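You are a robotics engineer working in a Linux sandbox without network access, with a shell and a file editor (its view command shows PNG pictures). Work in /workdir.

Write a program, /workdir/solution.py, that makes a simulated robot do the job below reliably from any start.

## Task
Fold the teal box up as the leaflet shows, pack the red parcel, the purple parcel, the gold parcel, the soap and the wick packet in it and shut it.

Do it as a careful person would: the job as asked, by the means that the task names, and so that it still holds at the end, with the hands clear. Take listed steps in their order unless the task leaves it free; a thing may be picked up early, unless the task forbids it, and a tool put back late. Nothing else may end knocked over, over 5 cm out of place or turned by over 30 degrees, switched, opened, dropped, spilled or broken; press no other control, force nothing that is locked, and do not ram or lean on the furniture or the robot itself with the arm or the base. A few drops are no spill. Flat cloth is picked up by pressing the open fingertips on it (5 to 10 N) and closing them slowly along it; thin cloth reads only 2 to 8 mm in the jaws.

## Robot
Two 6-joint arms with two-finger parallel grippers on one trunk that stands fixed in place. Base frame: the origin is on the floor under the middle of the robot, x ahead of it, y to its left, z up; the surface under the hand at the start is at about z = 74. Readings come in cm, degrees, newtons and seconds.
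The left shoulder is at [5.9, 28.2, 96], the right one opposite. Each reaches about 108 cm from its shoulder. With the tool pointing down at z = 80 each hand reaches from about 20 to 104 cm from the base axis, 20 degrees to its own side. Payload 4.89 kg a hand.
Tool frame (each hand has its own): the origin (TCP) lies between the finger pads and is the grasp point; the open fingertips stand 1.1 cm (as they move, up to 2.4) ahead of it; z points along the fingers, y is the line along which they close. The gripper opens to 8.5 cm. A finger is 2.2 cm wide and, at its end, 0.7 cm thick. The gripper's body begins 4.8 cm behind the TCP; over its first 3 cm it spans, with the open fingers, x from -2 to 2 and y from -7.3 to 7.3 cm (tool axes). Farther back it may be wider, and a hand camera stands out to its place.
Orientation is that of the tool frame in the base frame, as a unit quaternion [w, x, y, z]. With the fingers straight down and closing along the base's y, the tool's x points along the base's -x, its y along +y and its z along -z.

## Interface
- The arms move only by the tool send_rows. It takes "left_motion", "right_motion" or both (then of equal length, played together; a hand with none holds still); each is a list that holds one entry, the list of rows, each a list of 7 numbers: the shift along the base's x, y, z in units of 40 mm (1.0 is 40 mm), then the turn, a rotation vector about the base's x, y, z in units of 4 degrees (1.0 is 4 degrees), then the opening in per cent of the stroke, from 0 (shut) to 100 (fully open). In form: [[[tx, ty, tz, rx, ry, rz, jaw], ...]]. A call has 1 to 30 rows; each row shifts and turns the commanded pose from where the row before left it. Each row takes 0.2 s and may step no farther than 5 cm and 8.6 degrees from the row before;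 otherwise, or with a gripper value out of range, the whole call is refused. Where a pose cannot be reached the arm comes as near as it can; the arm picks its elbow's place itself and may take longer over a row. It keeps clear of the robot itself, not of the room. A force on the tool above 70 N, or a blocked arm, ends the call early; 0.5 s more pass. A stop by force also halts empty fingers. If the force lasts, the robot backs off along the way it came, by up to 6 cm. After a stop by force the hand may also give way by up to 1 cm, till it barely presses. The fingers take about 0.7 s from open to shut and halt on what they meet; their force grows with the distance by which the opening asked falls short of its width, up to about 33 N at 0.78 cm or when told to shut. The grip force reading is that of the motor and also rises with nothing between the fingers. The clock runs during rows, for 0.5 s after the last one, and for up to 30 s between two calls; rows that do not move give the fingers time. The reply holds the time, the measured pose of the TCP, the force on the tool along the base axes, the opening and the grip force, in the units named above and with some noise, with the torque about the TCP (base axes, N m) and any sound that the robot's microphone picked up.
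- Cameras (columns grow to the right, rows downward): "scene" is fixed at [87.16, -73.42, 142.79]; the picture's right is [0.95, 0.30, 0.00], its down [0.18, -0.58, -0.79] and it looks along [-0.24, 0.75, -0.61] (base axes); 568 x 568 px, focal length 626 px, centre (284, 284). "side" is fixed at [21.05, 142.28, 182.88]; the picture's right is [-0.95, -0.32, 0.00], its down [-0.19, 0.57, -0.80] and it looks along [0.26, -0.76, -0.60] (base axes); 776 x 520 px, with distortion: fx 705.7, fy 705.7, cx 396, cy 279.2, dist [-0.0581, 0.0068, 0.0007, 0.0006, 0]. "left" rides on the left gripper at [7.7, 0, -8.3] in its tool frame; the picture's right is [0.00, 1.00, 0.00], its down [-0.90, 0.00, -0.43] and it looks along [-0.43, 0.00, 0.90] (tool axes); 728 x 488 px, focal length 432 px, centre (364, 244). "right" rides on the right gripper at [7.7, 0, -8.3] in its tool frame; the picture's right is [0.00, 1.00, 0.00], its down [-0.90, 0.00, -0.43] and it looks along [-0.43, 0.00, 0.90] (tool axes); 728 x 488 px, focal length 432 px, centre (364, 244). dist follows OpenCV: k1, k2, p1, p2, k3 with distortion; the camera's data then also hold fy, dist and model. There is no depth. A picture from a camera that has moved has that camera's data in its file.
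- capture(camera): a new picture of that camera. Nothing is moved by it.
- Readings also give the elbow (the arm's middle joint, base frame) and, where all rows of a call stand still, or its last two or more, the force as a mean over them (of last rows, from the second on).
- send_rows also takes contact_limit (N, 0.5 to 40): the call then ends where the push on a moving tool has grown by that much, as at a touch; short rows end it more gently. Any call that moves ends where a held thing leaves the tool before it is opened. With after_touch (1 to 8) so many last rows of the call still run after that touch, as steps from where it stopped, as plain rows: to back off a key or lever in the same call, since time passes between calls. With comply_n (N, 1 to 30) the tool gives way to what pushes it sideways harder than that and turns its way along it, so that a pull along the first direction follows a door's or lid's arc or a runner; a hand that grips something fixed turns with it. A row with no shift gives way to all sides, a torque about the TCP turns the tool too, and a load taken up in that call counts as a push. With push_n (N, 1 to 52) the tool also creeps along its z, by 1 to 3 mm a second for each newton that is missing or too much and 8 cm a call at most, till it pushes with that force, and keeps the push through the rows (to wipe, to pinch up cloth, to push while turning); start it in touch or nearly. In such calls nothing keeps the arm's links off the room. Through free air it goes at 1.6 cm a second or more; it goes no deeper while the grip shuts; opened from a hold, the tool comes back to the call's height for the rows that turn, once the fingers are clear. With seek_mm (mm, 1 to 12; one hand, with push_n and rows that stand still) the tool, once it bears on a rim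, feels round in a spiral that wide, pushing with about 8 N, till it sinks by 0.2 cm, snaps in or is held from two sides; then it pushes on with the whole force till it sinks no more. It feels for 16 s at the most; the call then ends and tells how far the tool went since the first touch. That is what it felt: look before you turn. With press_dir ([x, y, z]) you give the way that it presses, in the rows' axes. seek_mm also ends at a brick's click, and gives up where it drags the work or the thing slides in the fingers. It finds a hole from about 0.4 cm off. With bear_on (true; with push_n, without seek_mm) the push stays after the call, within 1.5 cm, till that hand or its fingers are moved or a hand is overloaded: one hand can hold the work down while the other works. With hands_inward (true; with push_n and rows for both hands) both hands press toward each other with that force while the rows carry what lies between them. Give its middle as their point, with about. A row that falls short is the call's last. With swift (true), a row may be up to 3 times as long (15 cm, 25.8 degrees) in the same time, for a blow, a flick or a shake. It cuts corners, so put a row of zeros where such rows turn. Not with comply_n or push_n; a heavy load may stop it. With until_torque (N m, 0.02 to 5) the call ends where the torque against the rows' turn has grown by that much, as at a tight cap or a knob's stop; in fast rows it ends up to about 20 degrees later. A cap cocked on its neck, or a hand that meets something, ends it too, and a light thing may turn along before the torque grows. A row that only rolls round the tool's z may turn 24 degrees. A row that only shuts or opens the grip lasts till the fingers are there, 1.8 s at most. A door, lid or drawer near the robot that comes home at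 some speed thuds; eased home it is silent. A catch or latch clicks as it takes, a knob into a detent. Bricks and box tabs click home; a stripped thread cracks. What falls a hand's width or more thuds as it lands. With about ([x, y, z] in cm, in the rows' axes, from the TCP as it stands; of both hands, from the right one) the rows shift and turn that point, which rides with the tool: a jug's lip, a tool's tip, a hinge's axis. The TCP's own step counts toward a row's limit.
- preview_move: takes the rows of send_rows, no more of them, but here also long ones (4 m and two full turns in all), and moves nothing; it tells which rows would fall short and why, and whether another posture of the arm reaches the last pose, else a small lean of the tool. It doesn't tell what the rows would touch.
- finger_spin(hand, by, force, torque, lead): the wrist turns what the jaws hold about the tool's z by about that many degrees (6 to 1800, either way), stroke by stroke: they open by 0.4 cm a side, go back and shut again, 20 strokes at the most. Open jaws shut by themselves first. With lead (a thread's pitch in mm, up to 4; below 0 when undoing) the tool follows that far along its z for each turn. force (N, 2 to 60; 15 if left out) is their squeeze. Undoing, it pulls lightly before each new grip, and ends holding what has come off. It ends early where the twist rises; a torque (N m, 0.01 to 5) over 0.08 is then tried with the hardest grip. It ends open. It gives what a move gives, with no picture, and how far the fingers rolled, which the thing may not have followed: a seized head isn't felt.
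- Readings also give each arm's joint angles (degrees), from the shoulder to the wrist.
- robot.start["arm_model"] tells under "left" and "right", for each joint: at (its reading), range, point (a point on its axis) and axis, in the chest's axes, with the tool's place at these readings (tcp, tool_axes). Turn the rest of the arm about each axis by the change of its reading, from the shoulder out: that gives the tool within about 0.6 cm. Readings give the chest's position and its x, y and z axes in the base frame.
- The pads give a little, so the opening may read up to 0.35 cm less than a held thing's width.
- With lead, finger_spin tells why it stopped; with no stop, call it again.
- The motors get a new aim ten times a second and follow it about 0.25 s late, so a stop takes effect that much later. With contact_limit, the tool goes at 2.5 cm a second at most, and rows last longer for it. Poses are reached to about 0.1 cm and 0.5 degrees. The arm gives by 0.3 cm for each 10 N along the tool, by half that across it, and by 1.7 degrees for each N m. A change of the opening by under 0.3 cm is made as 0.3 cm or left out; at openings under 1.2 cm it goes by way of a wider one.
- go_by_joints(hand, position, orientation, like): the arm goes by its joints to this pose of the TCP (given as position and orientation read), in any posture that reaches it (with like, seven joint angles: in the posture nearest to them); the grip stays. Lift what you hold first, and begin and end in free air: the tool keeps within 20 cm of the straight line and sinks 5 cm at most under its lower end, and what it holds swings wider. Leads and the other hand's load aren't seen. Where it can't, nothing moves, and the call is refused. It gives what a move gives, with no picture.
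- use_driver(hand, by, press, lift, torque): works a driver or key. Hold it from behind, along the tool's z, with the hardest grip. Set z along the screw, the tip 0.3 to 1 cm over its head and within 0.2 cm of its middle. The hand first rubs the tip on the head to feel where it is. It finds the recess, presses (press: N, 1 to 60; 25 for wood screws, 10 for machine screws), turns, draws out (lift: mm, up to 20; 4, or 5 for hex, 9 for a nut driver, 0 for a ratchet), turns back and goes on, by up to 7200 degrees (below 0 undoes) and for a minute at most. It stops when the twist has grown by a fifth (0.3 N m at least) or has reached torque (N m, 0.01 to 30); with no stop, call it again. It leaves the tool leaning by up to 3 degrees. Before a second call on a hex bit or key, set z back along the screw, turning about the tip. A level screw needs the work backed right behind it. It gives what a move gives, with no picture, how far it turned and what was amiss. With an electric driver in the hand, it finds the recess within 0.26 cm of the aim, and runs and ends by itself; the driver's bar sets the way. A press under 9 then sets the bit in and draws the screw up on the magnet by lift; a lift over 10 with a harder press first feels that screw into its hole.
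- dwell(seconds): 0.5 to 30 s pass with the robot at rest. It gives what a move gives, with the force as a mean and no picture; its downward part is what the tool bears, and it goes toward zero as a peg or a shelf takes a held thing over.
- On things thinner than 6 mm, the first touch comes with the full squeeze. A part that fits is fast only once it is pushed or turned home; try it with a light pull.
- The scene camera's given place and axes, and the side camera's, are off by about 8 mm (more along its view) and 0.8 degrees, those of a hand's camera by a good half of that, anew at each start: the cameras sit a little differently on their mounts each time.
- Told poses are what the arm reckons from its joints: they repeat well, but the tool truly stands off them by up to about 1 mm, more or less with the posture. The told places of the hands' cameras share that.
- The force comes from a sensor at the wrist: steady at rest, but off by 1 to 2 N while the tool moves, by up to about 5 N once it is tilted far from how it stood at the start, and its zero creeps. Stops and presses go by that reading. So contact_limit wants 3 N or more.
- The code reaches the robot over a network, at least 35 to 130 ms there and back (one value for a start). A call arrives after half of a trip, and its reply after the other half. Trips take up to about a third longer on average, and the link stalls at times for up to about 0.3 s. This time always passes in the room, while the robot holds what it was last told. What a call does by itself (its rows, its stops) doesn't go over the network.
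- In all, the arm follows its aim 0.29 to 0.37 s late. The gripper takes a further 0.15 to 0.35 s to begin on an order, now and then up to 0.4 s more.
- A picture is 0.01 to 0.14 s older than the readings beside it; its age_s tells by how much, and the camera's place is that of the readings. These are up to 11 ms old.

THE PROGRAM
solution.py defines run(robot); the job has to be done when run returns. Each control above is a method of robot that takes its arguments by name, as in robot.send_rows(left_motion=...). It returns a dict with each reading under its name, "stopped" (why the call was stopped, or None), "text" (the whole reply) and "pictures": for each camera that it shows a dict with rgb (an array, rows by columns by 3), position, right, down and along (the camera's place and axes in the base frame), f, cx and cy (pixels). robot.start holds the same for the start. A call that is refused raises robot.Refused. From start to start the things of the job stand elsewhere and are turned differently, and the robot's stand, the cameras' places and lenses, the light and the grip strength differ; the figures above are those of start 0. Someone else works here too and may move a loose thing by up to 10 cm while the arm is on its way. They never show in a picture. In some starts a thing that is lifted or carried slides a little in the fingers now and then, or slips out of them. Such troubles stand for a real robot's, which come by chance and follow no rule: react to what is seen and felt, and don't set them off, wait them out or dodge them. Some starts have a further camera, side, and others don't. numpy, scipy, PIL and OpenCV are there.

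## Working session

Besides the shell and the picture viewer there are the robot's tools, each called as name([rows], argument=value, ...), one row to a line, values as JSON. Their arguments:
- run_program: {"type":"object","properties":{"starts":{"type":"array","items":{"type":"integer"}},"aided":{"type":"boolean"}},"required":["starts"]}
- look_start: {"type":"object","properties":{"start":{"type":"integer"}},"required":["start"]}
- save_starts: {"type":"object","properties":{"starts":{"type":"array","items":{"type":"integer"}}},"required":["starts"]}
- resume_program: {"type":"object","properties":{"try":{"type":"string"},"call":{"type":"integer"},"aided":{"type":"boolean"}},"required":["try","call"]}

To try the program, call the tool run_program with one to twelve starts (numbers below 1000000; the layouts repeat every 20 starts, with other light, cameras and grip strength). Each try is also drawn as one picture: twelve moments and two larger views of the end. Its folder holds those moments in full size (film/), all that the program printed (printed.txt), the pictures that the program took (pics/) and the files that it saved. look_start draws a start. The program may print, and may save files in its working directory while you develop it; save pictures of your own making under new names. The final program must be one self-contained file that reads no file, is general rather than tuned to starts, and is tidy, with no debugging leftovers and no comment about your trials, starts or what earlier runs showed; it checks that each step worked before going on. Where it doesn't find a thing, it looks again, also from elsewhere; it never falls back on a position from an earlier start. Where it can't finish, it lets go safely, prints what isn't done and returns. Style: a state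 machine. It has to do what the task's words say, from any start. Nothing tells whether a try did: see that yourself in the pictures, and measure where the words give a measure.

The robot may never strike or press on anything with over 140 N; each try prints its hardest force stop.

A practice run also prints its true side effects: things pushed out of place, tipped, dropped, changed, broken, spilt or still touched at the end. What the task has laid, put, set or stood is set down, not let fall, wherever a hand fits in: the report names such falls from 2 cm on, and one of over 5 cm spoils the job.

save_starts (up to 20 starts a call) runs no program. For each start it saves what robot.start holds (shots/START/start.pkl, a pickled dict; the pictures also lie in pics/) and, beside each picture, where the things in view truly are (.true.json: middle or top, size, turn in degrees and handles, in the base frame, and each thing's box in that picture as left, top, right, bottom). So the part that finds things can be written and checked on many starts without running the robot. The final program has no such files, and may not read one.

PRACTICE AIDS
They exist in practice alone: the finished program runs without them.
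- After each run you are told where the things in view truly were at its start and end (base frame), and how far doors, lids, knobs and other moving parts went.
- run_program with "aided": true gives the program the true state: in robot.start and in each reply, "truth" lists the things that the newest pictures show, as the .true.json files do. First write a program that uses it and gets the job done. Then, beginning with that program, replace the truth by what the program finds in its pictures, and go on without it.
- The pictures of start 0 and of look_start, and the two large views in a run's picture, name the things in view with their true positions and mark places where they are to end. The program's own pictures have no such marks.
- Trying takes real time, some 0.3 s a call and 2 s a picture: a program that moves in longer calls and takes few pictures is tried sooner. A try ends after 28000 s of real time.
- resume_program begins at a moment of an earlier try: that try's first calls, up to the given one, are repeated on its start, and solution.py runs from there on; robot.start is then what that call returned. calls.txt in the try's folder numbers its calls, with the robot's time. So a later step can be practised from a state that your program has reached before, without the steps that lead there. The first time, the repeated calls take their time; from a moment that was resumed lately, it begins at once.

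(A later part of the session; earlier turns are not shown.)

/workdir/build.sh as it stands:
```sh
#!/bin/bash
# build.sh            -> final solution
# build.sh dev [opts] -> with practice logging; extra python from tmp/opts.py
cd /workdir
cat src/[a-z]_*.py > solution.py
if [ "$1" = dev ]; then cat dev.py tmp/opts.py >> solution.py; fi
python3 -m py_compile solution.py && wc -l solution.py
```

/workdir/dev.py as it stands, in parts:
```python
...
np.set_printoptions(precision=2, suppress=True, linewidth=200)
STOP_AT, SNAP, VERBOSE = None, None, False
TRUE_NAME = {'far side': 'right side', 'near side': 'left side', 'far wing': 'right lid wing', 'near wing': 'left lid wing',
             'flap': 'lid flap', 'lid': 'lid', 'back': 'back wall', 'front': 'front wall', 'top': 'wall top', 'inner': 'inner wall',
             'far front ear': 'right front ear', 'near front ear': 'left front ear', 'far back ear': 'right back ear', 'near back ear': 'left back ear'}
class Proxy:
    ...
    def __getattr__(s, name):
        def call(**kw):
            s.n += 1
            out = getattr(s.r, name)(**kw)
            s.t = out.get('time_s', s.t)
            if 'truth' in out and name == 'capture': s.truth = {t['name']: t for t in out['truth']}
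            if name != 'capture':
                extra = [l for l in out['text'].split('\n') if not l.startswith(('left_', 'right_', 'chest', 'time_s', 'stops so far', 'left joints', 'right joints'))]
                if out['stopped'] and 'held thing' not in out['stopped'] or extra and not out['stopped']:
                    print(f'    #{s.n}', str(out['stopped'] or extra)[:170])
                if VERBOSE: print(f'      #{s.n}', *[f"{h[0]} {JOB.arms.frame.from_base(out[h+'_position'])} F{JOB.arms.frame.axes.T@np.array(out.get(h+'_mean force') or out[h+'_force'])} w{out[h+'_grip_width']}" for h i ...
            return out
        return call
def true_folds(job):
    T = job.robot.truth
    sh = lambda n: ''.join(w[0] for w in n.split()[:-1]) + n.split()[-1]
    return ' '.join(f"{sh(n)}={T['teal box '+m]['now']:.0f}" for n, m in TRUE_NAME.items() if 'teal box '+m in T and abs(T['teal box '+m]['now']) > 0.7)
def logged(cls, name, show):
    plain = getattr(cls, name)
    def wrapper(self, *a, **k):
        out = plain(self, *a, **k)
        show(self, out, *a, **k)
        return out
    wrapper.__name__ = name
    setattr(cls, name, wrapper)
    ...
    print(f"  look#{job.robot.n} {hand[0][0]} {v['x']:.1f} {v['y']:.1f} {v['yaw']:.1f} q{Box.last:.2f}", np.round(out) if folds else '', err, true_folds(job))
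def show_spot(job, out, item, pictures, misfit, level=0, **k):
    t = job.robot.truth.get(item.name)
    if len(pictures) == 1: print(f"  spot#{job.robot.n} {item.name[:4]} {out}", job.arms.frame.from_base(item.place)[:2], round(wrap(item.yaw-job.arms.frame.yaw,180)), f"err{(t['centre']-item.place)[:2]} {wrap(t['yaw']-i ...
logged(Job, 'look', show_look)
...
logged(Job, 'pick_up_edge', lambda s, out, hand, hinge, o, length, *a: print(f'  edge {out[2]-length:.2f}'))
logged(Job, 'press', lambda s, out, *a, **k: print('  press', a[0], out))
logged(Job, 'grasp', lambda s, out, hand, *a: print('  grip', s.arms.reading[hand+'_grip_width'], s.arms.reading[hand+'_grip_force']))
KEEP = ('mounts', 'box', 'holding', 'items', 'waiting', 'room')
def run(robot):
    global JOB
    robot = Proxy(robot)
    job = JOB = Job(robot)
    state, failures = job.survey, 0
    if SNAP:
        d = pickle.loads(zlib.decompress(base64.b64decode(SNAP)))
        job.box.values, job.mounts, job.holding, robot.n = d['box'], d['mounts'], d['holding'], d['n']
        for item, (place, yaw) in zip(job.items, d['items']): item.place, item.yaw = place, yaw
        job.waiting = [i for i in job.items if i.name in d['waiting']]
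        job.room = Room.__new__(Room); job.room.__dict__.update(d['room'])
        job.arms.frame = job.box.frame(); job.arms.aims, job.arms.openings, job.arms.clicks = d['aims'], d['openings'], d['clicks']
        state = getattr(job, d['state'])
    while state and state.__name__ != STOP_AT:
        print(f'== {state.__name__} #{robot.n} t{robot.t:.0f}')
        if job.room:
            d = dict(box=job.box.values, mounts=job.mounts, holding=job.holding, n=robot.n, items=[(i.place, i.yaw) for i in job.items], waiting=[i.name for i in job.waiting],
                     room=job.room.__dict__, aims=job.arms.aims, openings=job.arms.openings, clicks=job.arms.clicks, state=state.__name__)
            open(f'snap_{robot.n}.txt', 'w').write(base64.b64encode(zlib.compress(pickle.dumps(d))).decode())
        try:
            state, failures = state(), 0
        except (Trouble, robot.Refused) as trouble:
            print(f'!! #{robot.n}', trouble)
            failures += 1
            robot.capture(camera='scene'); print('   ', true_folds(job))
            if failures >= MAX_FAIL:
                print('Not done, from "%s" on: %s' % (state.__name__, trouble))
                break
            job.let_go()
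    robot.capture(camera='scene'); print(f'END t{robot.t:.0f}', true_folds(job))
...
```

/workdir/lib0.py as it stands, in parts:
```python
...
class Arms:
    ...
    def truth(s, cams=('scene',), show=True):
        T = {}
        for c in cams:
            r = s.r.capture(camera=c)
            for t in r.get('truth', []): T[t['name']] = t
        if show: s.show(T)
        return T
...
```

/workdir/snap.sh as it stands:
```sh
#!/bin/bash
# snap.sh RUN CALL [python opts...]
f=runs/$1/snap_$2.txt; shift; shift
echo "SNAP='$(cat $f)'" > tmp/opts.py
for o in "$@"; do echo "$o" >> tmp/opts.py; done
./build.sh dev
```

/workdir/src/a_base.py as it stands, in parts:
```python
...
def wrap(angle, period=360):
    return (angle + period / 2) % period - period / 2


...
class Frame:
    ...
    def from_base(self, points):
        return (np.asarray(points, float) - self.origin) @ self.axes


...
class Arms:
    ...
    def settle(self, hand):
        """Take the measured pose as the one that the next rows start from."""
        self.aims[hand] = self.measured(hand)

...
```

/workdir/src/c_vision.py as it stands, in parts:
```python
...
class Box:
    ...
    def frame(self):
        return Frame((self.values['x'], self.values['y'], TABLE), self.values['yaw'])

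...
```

View /workdir/runs/037_start41/film.png

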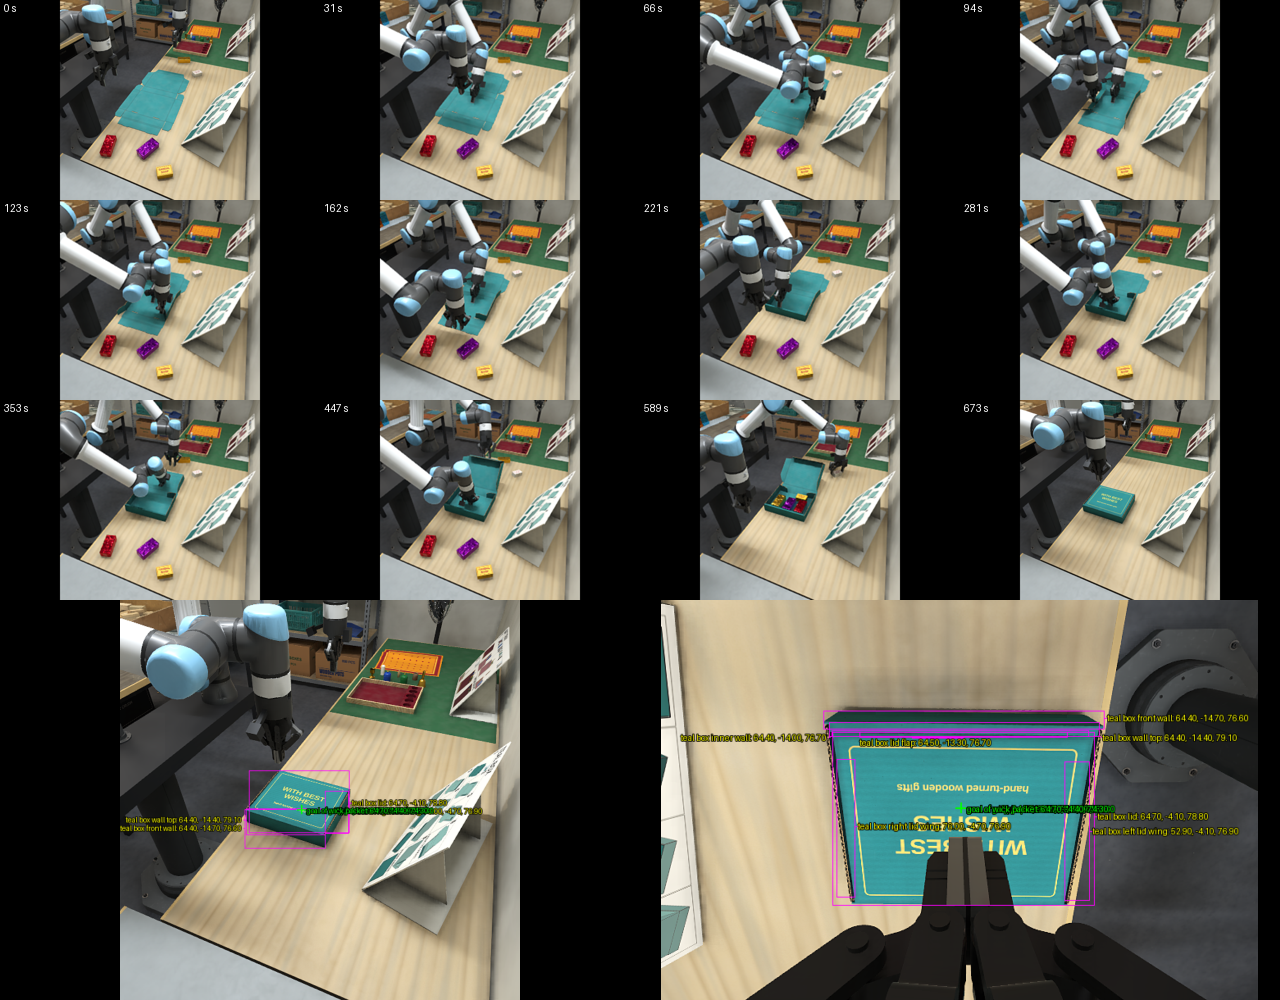

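```bash
cd /workdir && cp -r src tmp/src_v1
```

```text
(no output)
```

```bash
cd /workdir && python3 - <<'E'
p='dev.py'; s=open(p).read()
s=s.replace("STOP_AT, SNAP, VERBOSE = None, None, False","STOP_AT, SNAP, VERBOSE, TRACE = None, None, False, ()")
s=s.replace("""            return out
        return call""","""                if JOB.now in TRACE:
                    s.n += 1; s.truth = {t['name']: t for t in s.r.capture(camera='scene')['truth']}; b = s.truth.get('teal box')
                    print(f'  #{s.n}', *[f"{h[0]}{np.round(JOB.arms.frame.from_base(out[h+'_position']),1)}F{np.round(JOB.arms.frame.axes.T@np.array(out.get(h+'_mean force') or out[h+'_force']),1)}" for h in HANDS if h+'_motion' in kw],
                          b and f"box{JOB.arms.frame.from_base(b['centre'])[:2].round(1)} {wrap(b['yaw']-JOB.arms.frame.yaw):.0f} t{b['tilt']}", true_folds(JOB, ('back', 'lid', 'near wing', 'far wing', 'flap')))
            return out
        return call""")
s=s.replace("def true_folds(job):","def true_folds(job, only=None):")
s=s.replace("in TRUE_NAME.items() if 'teal box '+m in T","in TRUE_NAME.items() if (n in only if only else abs(T.get('teal box '+m, {'now': 0})['now'] - 89.5) > 1.2) and 'teal box '+m in T")
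s=s.replace("        print(f'== {state","        job.now = state.__name__\n        print(f'== {state")
s=s.replace("""                if out['stopped'] and 'held thing' not in out['stopped'] or""","""                if out['stopped'] and 'held thing' not in out['stopped'] and 'as was asked' not in out['stopped'] or""")
s=s.replace("""    if len(pictures) == 1: print(""","""    if len(pictures) == 1 and (not out or not t or np.linalg.norm((t['centre']-item.place)[:2]) > 0.3): print(""")
s=s.replace("""def show_spot(job, out, item, pictures, misfit, level=0, **k):
    t = job.robot.truth.get(item.name)""","""def show_spot(job, out, item, pictures, misfit, level=0, **k):
    t = job.robot.truth.get(item.name)
    if out and not job.robot.truth: return""")
s=s.replace("logged(Job, 'press', lambda s, out, *a, **k: print('  press', a[0], out))\n","")
open(p,'w').write(s)
E
./snap.sh 037_start41 226 MAX_FAIL=1 "TRACE=('shut_lid',)"; ls runs/037_start41/; head -3 runs/037_start41/calls.txt; tail -2 runs/037_start41/calls.txt
```

```text
1309 solution.py
calls.txt
film
film.png
pics
printed.txt
snap_138.txt
snap_160.txt
snap_174.txt
snap_187.txt
snap_200.txt
snap_213.txt
snap_226.txt
solution.py
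1 2.4 s send_rows
2 2.5 s capture
3 2.6 s capture
247 672.6 s capture
248 673.2 s capture
```

resume_program(try="037_start41", call=226, aided=true)

```text
start 41: the program ran to its end; ended at 679 s after 43 calls; force stops 0; side effects: gift pack on the floor; gift gold on the floor; gift wicks on the floor; picture: runs/038_start41/film.png
truly, at the start (base frame, cm): teal box middle [65.1, -3.3, 74.1], turned 1.0 degrees; red parcel middle [58.5, -38.3, 75.7], turned -74.0 degrees; teal box inside top [65.1, -3.1, 74.3], turned 1.0 degrees; purple parcel middle [76.4, -32.8, 75.7], turned -113.0 degrees; gold parcel middle [68.7, 54.3, 75.7], turned -157.0 degrees; soap middle [87.5, -40.4, 75.5], turned 32.0 degrees; wick packet middle [83.3, 38.5, 75.5], turned 47.0 degrees; teal box left front ear middle [50.8, -16.4, 74.1], turned to 0.0 degrees (shut 90.0, open 0.0); teal box lid flap middle [64.2, 33.1, 74.1], turned to 0.0 degrees (shut 90.0, open 0.0); teal box lid middle [64.5, 21.5, 74.1], turned to 0.0 degrees (shut 90.0, open 0.0); teal box right lid wing middle [78.1, 22.1, 74.1], turned to 0.0 degrees (shut 90.0, open 0.0); teal box wall top middle [65.5, -18.7, 74.1], turned to -0.0 degrees (shut 90.0, open 0.0); teal box inner wall middle [65.5, -21.4, 74.1], turned to 0.0 degrees (shut 90.0, open 0.0); teal box front wall middle [65.4, -15.9, 74.1], turned to -0.0 degrees (shut 90.0, open 0.0); teal box left side middle [50.5, -3.6, 74.1], turned to 0.0 degrees (shut 90.0, open 0.0); teal box back wall middle [64.8, 9.4, 74.1], turned to -0.0 degrees (shut 90.0, open 0.0)
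truly, at the end (base frame, cm): teal box middle [43.0, -5.3, 14.0], turned -104.0 degrees; red parcel middle [57.7, -34.6, 75.7], turned -13.0 degrees; teal box inside top [42.8, -5.2, 14.0], turned -104.0 degrees; purple parcel middle [76.4, -32.8, 75.7], turned -113.0 degrees; gold parcel middle [33.2, -6.6, 3.0], turned -78.0 degrees; soap middle [87.5, -40.4, 75.5], turned 32.0 degrees; wick packet middle [27.1, -6.2, 1.6], turned -162.0 degrees
truly, parts that move: teal box left front ear turns from 90 (shut) to 0 (open) degrees: 0 at the start, 0 to 89.6 on the way, 89.6 at the end; teal box lid flap turns from 90 (shut) to 0 (open) degrees: 0 at the start, 0 to 103 on the way, 102.9 at the end; teal box lid turns from 90 (shut) to 0 (open) degrees: 0 at the start, -0.6 to 13.8 on the way, 5.1 at the end; teal box right lid wing turns from 90 (shut) to 0 (open) degrees: 0 at the start, 0 to 99.8 on the way, 99.6 at the end; teal box wall top turns from 90 (shut) to 0 (open) degrees: -0 at the start, -0 to 81.9 on the way, 81.9 at the end; teal box inner wall turns from 90 (shut) to 0 (open) degrees: 0 at the start, 0 to 97.2 on the way, 97.2 at the end; teal box front wall turns from 90 (shut) to 0 (open) degrees: -0 at the start, -0 to 89.5 on the way, 89.5 at the end; teal box left side turns from 90 (shut) to 0 (open) degrees: 0 at the start, 0 to 90 on the way, 90 at the end
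== shut_lid #226 t0
  #228 l[-6. 42. 28.]F[ 0.1 -0.3  0.2] box[0.1 0.1] -0 t0 fwing=100 nwing=40 flap=103 back=36
  #230 r[ -3.6 -19.7  30.7]F[-1.1 -0.1 -0.2] box[0.1 0.1] -0 t0 fwing=100 nwing=40 flap=103
  look#231 r 64.9 -3.5 0.3 q0.98  err[0.04 0.09] -0.3 t0 fwing=100 nwing=40 flap=103 top=82 inner=97
  #233 l[12.  35.2 14.1]F[ 1.1 -0.1 -0.1] r[-19.4  -8.   24.1]F[-0.4  0.8 -0.6] box[0.  0.1] -0 t0 fwing=100 flap=103 back=36
  #235 l[11.8  8.5 21.9]F[1.3 0.3 0.6] box[-0.2 -1.2] -4 t0 fwing=100 nwing=40 flap=103 lid=6 back=87
  #237 l[11.8  3.8 20.2]F[0.8 0.6 1. ] box[-0.9 -3.3] -10 t0 fwing=100 nwing=40 flap=103 lid=8 back=91
  #239 l[10.6  3.7 20.2]F[1.6 0.2 0.1] box[-2.5 -5.2] -15 t0 fwing=100 nwing=40 flap=103 lid=6 back=84
  #241 r[-16.4   4.   20. ]F[-0.3  0.9 -0.4] box[-2.5 -5.2] -15 t0 fwing=100 nwing=40 flap=103 lid=6 back=84
  #243 r[-13.4   0.5  18.2]F[-0.7  0.6 -0.7] box[-2.5 -5.2] -15 t0 fwing=100 nwing=40 flap=103 lid=6 back=84
  #245 l[10.7  2.1 18.9]F[1.1 0.8 0.6] r[-13.5  -1.   16.7]F[-0.1  1.  -0.6] box[-2.5 -5.3] -16 t0 fwing=100 nwing=40 flap=103 lid=6 back=88
  #247 l[10.9  0.3 17.7]F[1.2 0.9 1. ] r[-13.5  -2.2  15. ]F[-0.7  0.9 -0.1] box[-2.5 -5.5] -17 t0 fwing=100 nwing=40 flap=103 lid=8
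  #249 l[11.3 -1.4 16.4]F[1.2 0.8 1. ] r[-13.5  -3.2  13.3]F[-0.7  0.4  0.2] box[-2.7 -6.4] -20 t0 fwing=100 nwing=40 flap=103 lid=7
  #251 r[-17.4 -21.2  19.3]F[-0.2  0.9 -0.7] box[-2.9 -6.6] -21 t0 fwing=100 flap=103 lid=6 back=89
  #253 l[ 0.1 -1.4 15.1]F[ 4.2 -0.1  4.9] box[-8.8 -8.8] -26 t0 fwing=100 flap=103 lid=8 back=91
  #255 l[-0.1 -3.5  7.4]F[1.3 0.5 0.8] box[-10.8 -11.1] -34 t0 fwing=100 lid=9 back=91
  #257 l[-0.1 -3.5  7.4]F[1.3 0.4 0.6] box[-10.8 -11.1] -34 t0 fwing=100 lid=9 back=91
  #259 l[-0.1 -3.6 10.8]F[ 0.6  0.3 -0.6] box[-10.8 -12.2] -38 t11 fwing=100 lid=5 back=82
    #260 ['heard: thud, thud']
  #261 l[-6.  41.9 28.3]F[0.3 0.2 0.3] box[-23.5  -3.7] -111 t97 
  #263 r[ -0.  -11.3  27.8]F[-1.5 -0.3  0.2] box[-22.9  -2.9] -108 t97 
    fit 0.00
    fit 0.00
  #266 r[ -3.3 -16.8  35.7]F[-1.5 -0.1  0.4] box[-22.3  -2.2] -105 t97 
    fit 0.00
    fit 0.00
!! #267 the box does not look as it should
    
Not done, from "shut_lid" on: the box does not look as it should
END t676
```

```bash
cd /workdir && paste <(sed -n 160,178p runs/037_start41/calls.txt) <(sed -n 160,178p runs/038_start41/calls.txt); ls runs/038_start41/film
```

```text
160 464.4 s capture	160 464.4 s capture
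161 468.8 s send_rows	161 468.8 s send_rows
162 470.4 s send_rows	162 470.4 s send_rows
163 476.6 s send_rows	163 476.6 s send_rows
164 476.7 s capture	164 476.7 s capture
165 478.9 s send_rows	165 478.9 s send_rows
166 479.0 s capture	166 479.0 s capture
167 480.4 s send_rows	167 480.4 s send_rows
168 482.3 s send_rows	168 482.3 s send_rows
169 484.4 s send_rows	169 484.4 s send_rows
170 488.0 s send_rows	170 487.2 s send_rows
171 490.8 s send_rows	171 489.7 s send_rows
172 492.6 s send_rows	172 491.6 s send_rows
173 494.8 s send_rows	173 493.8 s send_rows
174 494.9 s capture	174 493.9 s capture
175 497.6 s send_rows	175 496.6 s send_rows
176 503.4 s send_rows	176 502.4 s send_rows
177 503.5 s capture	177 502.5 s capture
178 505.7 s send_rows	178 504.7 s send_rows
00_405s.png
01_479s.png
02_533s.png
03_606s.png
04_624s.png
05_627s.png
06_636s.png
07_641s.png
08_657s.png
09_668s.png
10_677s.png
11_679s.png
```

```bash
cd /workdir && python3 - <<'E'
p='dev.py'; s=open(p).read()
s=s.replace("STOP_AT, SNAP, VERBOSE, TRACE = None, None, False, ()","STOP_AT, SNAP, VERBOSE, TRACE, FIRST = None, None, False, (), None")
s=s.replace("        state = getattr(job, d['state'])\n","""        state = getattr(job, d['state'])
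        for h in HANDS:
            if job.holding[h] is None: job.arms.settle(h)
        if FIRST: state = FIRST(job)
""")
open(p,'w').write(s)
E
./snap.sh 037_start41 160 MAX_FAIL=1 "
def FIRST(job):
    job.now='x'; job.robot.n=169
    a=job.arms; a.openings[RIGHT]=4.72; item=job.items[0]; turn=a.turn(RIGHT)
    print(job.robot.start['right_grip_width'], job.robot.start['right_grip_force'])
    plain=job.robot.r.send_rows
    def loud(**k):
        out=plain(**k); print(len(k['right_motion'][0]), out['time_s'], out['stopped'], out['right_grip_width'], out['right_grip_force'], a.frame.from_base(out['right_position'])); return out
    job.robot.r.send_rows=loud
    try: job.carry(RIGHT,item,turn,OVER_WALLS)
    except Trouble as t: print(t)
    job.robot.capture(camera='right'); job.robot.capture(camera='scene'); print(job.robot.truth.get('red parcel'))
"
```

```text
1324 solution.py
```

resume_program(try="037_start41", call=169, aided=true)

```text
start 41: the program ran to its end; ended at 489 s after 4 calls; force stops 0; side effects: gift red is still touched; picture: runs/039_start41/film.png
truly, at the start (base frame, cm): teal box middle [65.1, -3.3, 74.1], turned 1.0 degrees; red parcel middle [58.5, -38.3, 75.7], turned -74.0 degrees; teal box inside top [65.1, -3.1, 74.3], turned 1.0 degrees; purple parcel middle [76.4, -32.8, 75.7], turned -113.0 degrees; gold parcel middle [68.7, 54.3, 75.7], turned -157.0 degrees; soap middle [87.5, -40.4, 75.5], turned 32.0 degrees; wick packet middle [83.3, 38.5, 75.5], turned 47.0 degrees; teal box left front ear middle [50.8, -16.4, 74.1], turned to 0.0 degrees (shut 90.0, open 0.0); teal box lid flap middle [64.2, 33.1, 74.1], turned to 0.0 degrees (shut 90.0, open 0.0); teal box lid middle [64.5, 21.5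, 74.1], turned to 0.0 degrees (shut 90.0, open 0.0); teal box right lid wing middle [78.1, 22.1, 74.1], turned to 0.0 degrees (shut 90.0, open 0.0); teal box wall top middle [65.5, -18.7, 74.1], turned to -0.0 degrees (shut 90.0, open 0.0); teal box inner wall middle [65.5, -21.4, 74.1], turned to 0.0 degrees (shut 90.0, open 0.0); teal box front wall middle [65.4, -15.9, 74.1], turned to -0.0 degrees (shut 90.0, open 0.0); teal box left side middle [50.5, -3.6, 74.1], turned to 0.0 degrees (shut 90.0, open 0.0); teal box back wall middle [64.8, 9.4, 74.1], turned to -0.0 degrees (shut 90.0, open 0.0)
truly, at the end (base frame, cm): teal box middle [64.8, -3.4, 74.1], turned 0.0 degrees; red parcel middle [58.3, -38.2, 81.6], turned 170.0 degrees; teal box inside top [64.8, -3.2, 74.3], turned 0.0 degrees; purple parcel middle [76.4, -32.8, 75.7], turned -113.0 degrees; gold parcel middle [68.7, 54.3, 75.7], turned -157.0 degrees; soap middle [87.5, -40.4, 75.5], turned 32.0 degrees; wick packet middle [83.3, 38.5, 75.5], turned 47.0 degrees; teal box lid flap middle [64.7, 24.9, 89.6], turned to 102.9 degrees (shut 90.0, open 0.0); teal box wall top middle [64.9, -13.3, 79.1], turned to 81.8 degrees (shut 90.0, open 0.0); teal box front wall middle [64.9, -13.6, 76.6], turned to 89.5 degrees (shut 90.0, open 0.0); teal box left lid wing middle [51.6, 18.1, 83.9], turned to 40.1 degrees (shut 90.0, open 0.0); teal box lid middle [64.7, 18.6, 82.6], turned to -0.6 degrees (shut 90.0, open 0.0); teal box right lid wing middle [76.1, 17.8, 84.4], turned to 99.7 degrees (shut 90.0, open 0.0); teal box left side middle [52.7, -3.5, 76.6], turned to 90.0 degrees (shut 90.0, open 0.0); teal box right side middle [77.0, -3.3, 76.6], turned to 88.8 degrees (shut 90.0, open 0.0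); teal box back wall middle [64.8, 8.8, 75.6], turned to 36.1 degrees (shut 90.0, open 0.0)
truly, parts that move: teal box left front ear turns from 90 (shut) to 0 (open) degrees: 0 at the start, 0 to 0 on the way, 0 at the end; teal box lid flap turns from 90 (shut) to 0 (open) degrees: 0 at the start, 0 to 103 on the way, 102.9 at the end; teal box lid turns from 90 (shut) to 0 (open) degrees: 0 at the start, -0.6 to 13.8 on the way, -0.6 at the end; teal box right lid wing turns from 90 (shut) to 0 (open) degrees: 0 at the start, 0 to 99.8 on the way, 99.7 at the end; teal box wall top turns from 90 (shut) to 0 (open) degrees: -0 at the start, -0 to 81.8 on the way, 81.8 at the end; teal box inner wall turns from 90 (shut) to 0 (open) degrees: 0 at the start, 0 to 0 on the way, 0 at the end; teal box front wall turns from 90 (shut) to 0 (open) degrees: -0 at the start, -0 to 89.5 on the way, 89.5 at the end; teal box left side turns from 90 (shut) to 0 (open) degrees: 0 at the start, 0 to 90 on the way, 90 at the end
4.86 5.3
27 488.4 None 4.86 5.7 [ -6.56 -34.92   9.57]
    #170 ['right hand out of reach, approached as far as the arm can: row 16 (row 16: joint 6 at its end (1 is at the shoulder); short by 0.4 cm and 8.0 degrees)']
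a pose is out of reach
{'name': 'red parcel', 'centre': [58.3, -38.2, 81.6], 'size': [10.1, 5.0, 3.4], 'yaw': 170.0, 'tilt': 13, 'foot_top_z': [78.7, 84.4]}
END t488 fwing=100 nwing=40 flap=103 back=36 top=82
```

```bash
cd /workdir && sed -i "s/job.now='x'; job.robot.n=169/job.now='x'; job.robot.n=169; job.arms.settle(RIGHT); job.holding[RIGHT]=None/" tmp/opts.py && ./build.sh dev
```

```text
1324 solution.py
```

resume_program(try="037_start41", call=169, aided=true)

```text
start 41: the program ran to its end; ended at 495 s after 8 calls; force stops 0; side effects: none; picture: runs/040_start41/film.png
truly, at the start (base frame, cm): teal box middle [65.1, -3.3, 74.1], turned 1.0 degrees; red parcel middle [58.5, -38.3, 75.7], turned -74.0 degrees; teal box inside top [65.1, -3.1, 74.3], turned 1.0 degrees; purple parcel middle [76.4, -32.8, 75.7], turned -113.0 degrees; gold parcel middle [68.7, 54.3, 75.7], turned -157.0 degrees; soap middle [87.5, -40.4, 75.5], turned 32.0 degrees; wick packet middle [83.3, 38.5, 75.5], turned 47.0 degrees; teal box left front ear middle [50.8, -16.4, 74.1], turned to 0.0 degrees (shut 90.0, open 0.0); teal box lid flap middle [64.2, 33.1, 74.1], turned to 0.0 degrees (shut 90.0, open 0.0); teal box lid middle [64.5, 21.5, 74.1], turned to 0.0 degrees (shut 90.0, open 0.0); teal box right lid wing middle [78.1, 22.1, 74.1], turned to 0.0 degrees (shut 90.0, open 0.0); teal box wall top middle [65.5, -18.7, 74.1], turned to -0.0 degrees (shut 90.0, open 0.0); teal box inner wall middle [65.5, -21.4, 74.1], turned to 0.0 degrees (shut 90.0, open 0.0); teal box front wall middle [65.4, -15.9, 74.1], turned to -0.0 degrees (shut 90.0, open 0.0); teal box left side middle [50.5, -3.6, 74.1], turned to 0.0 degrees (shut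 90.0, open 0.0); teal box back wall middle [64.8, 9.4, 74.1], turned to -0.0 degrees (shut 90.0, open 0.0)
truly, at the end (base frame, cm): teal box middle [64.8, -3.4, 74.1], turned 0.0 degrees; red parcel middle [71.9, -5.6, 76.0], turned -90.0 degrees; teal box inside top [64.8, -3.2, 74.3], turned 0.0 degrees; purple parcel middle [76.4, -32.8, 75.7], turned -113.0 degrees; gold parcel middle [68.7, 54.3, 75.7], turned -157.0 degrees; soap middle [87.5, -40.4, 75.5], turned 32.0 degrees; wick packet middle [83.3, 38.5, 75.5], turned 47.0 degrees; teal box wall top middle [64.9, -13.3, 79.1], turned to 81.8 degrees (shut 90.0, open 0.0); teal box right side middle [77.0, -3.3, 76.6], turned to 88.8 degrees (shut 90.0, open 0.0); teal box right front ear middle [74.2, -13.2, 76.7], turned to 89.6 degrees (shut 90.0, open 0.0); teal box lid flap middle [64.7, 24.9, 89.6], turned to 102.9 degrees (shut 90.0, open 0.0); teal box inner wall middle [64.9, -12.9, 76.7], turned to 97.2 degrees (shut 90.0, open 0.0); teal box front wall middle [64.9, -13.6, 76.6], turned to 89.5 degrees (shut 90.0, open 0.0); teal box right back ear middle [74.3, 6.2, 76.7], turned to 96.0 degrees (shut 90.0, open 0.0); teal box back wall middle [64.8, 8.8, 75.6], turned to 36.1 degrees (shut 90.0, open 0.0); teal box right lid wing middle [76.1, 17.8, 84.4], turned to 99.7 degrees (shut 90.0, open 0.0)
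truly, parts that move: teal box left front ear turns from 90 (shut) to 0 (open) degrees: 0 at the start, 0 to 0 on the way, 0 at the end; teal box lid flap turns from 90 (shut) to 0 (open) degrees: 0 at the start, 0 to 102.9 on the way, 102.9 at the end; teal box lid turns from 90 (shut) to 0 (open) degrees: 0 at the start, -0.6 to 0 on the way, -0.6 at the end; teal box right lid wing turns from 90 (shut) to 0 (open) degrees: 0 at the start, 0 to 99.7 on the way, 99.7 at the end; teal box wall top turns from 90 (shut) to 0 (open) degrees: -0 at the start, -0 to 81.8 on the way, 81.8 at the end; teal box inner wall turns from 90 (shut) to 0 (open) degrees: 0 at the start, 0 to 97.2 on the way, 97.2 at the end; teal box front wall turns from 90 (shut) to 0 (open) degrees: -0 at the start, -0 to 89.5 on the way, 89.5 at the end; teal box left side turns from 90 (shut) to 0 (open) degrees: 0 at the start, 0 to 90 on the way, 90 at the end
4.86 5.3
14 488.0 None 4.86 5.4 [ 7.02 -2.11  8.19]
2 490.8 stopped in row 2 (right hand): the force on the tool changed by as much as was asked; the commanded pose now lies on the row's line, as far along as the tool got 4.86 5.4 [ 6.98 -2.19  3.94]
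4 492.6 None 5.63 0.1 [ 6.98 -2.19  3.97]
7 494.8 None 5.63 0.1 [ 7.04 -2.2  20.37]
{'name': 'red parcel', 'centre': [71.9, -5.6, 76.0], 'size': [10.1, 5.0, 3.4], 'yaw': -90.0, 'tilt': 0, 'foot_top_z': [74.3, 77.7]}
END t495 fwing=100 flap=103 back=36 top=82 inner=97 fbear=96
```

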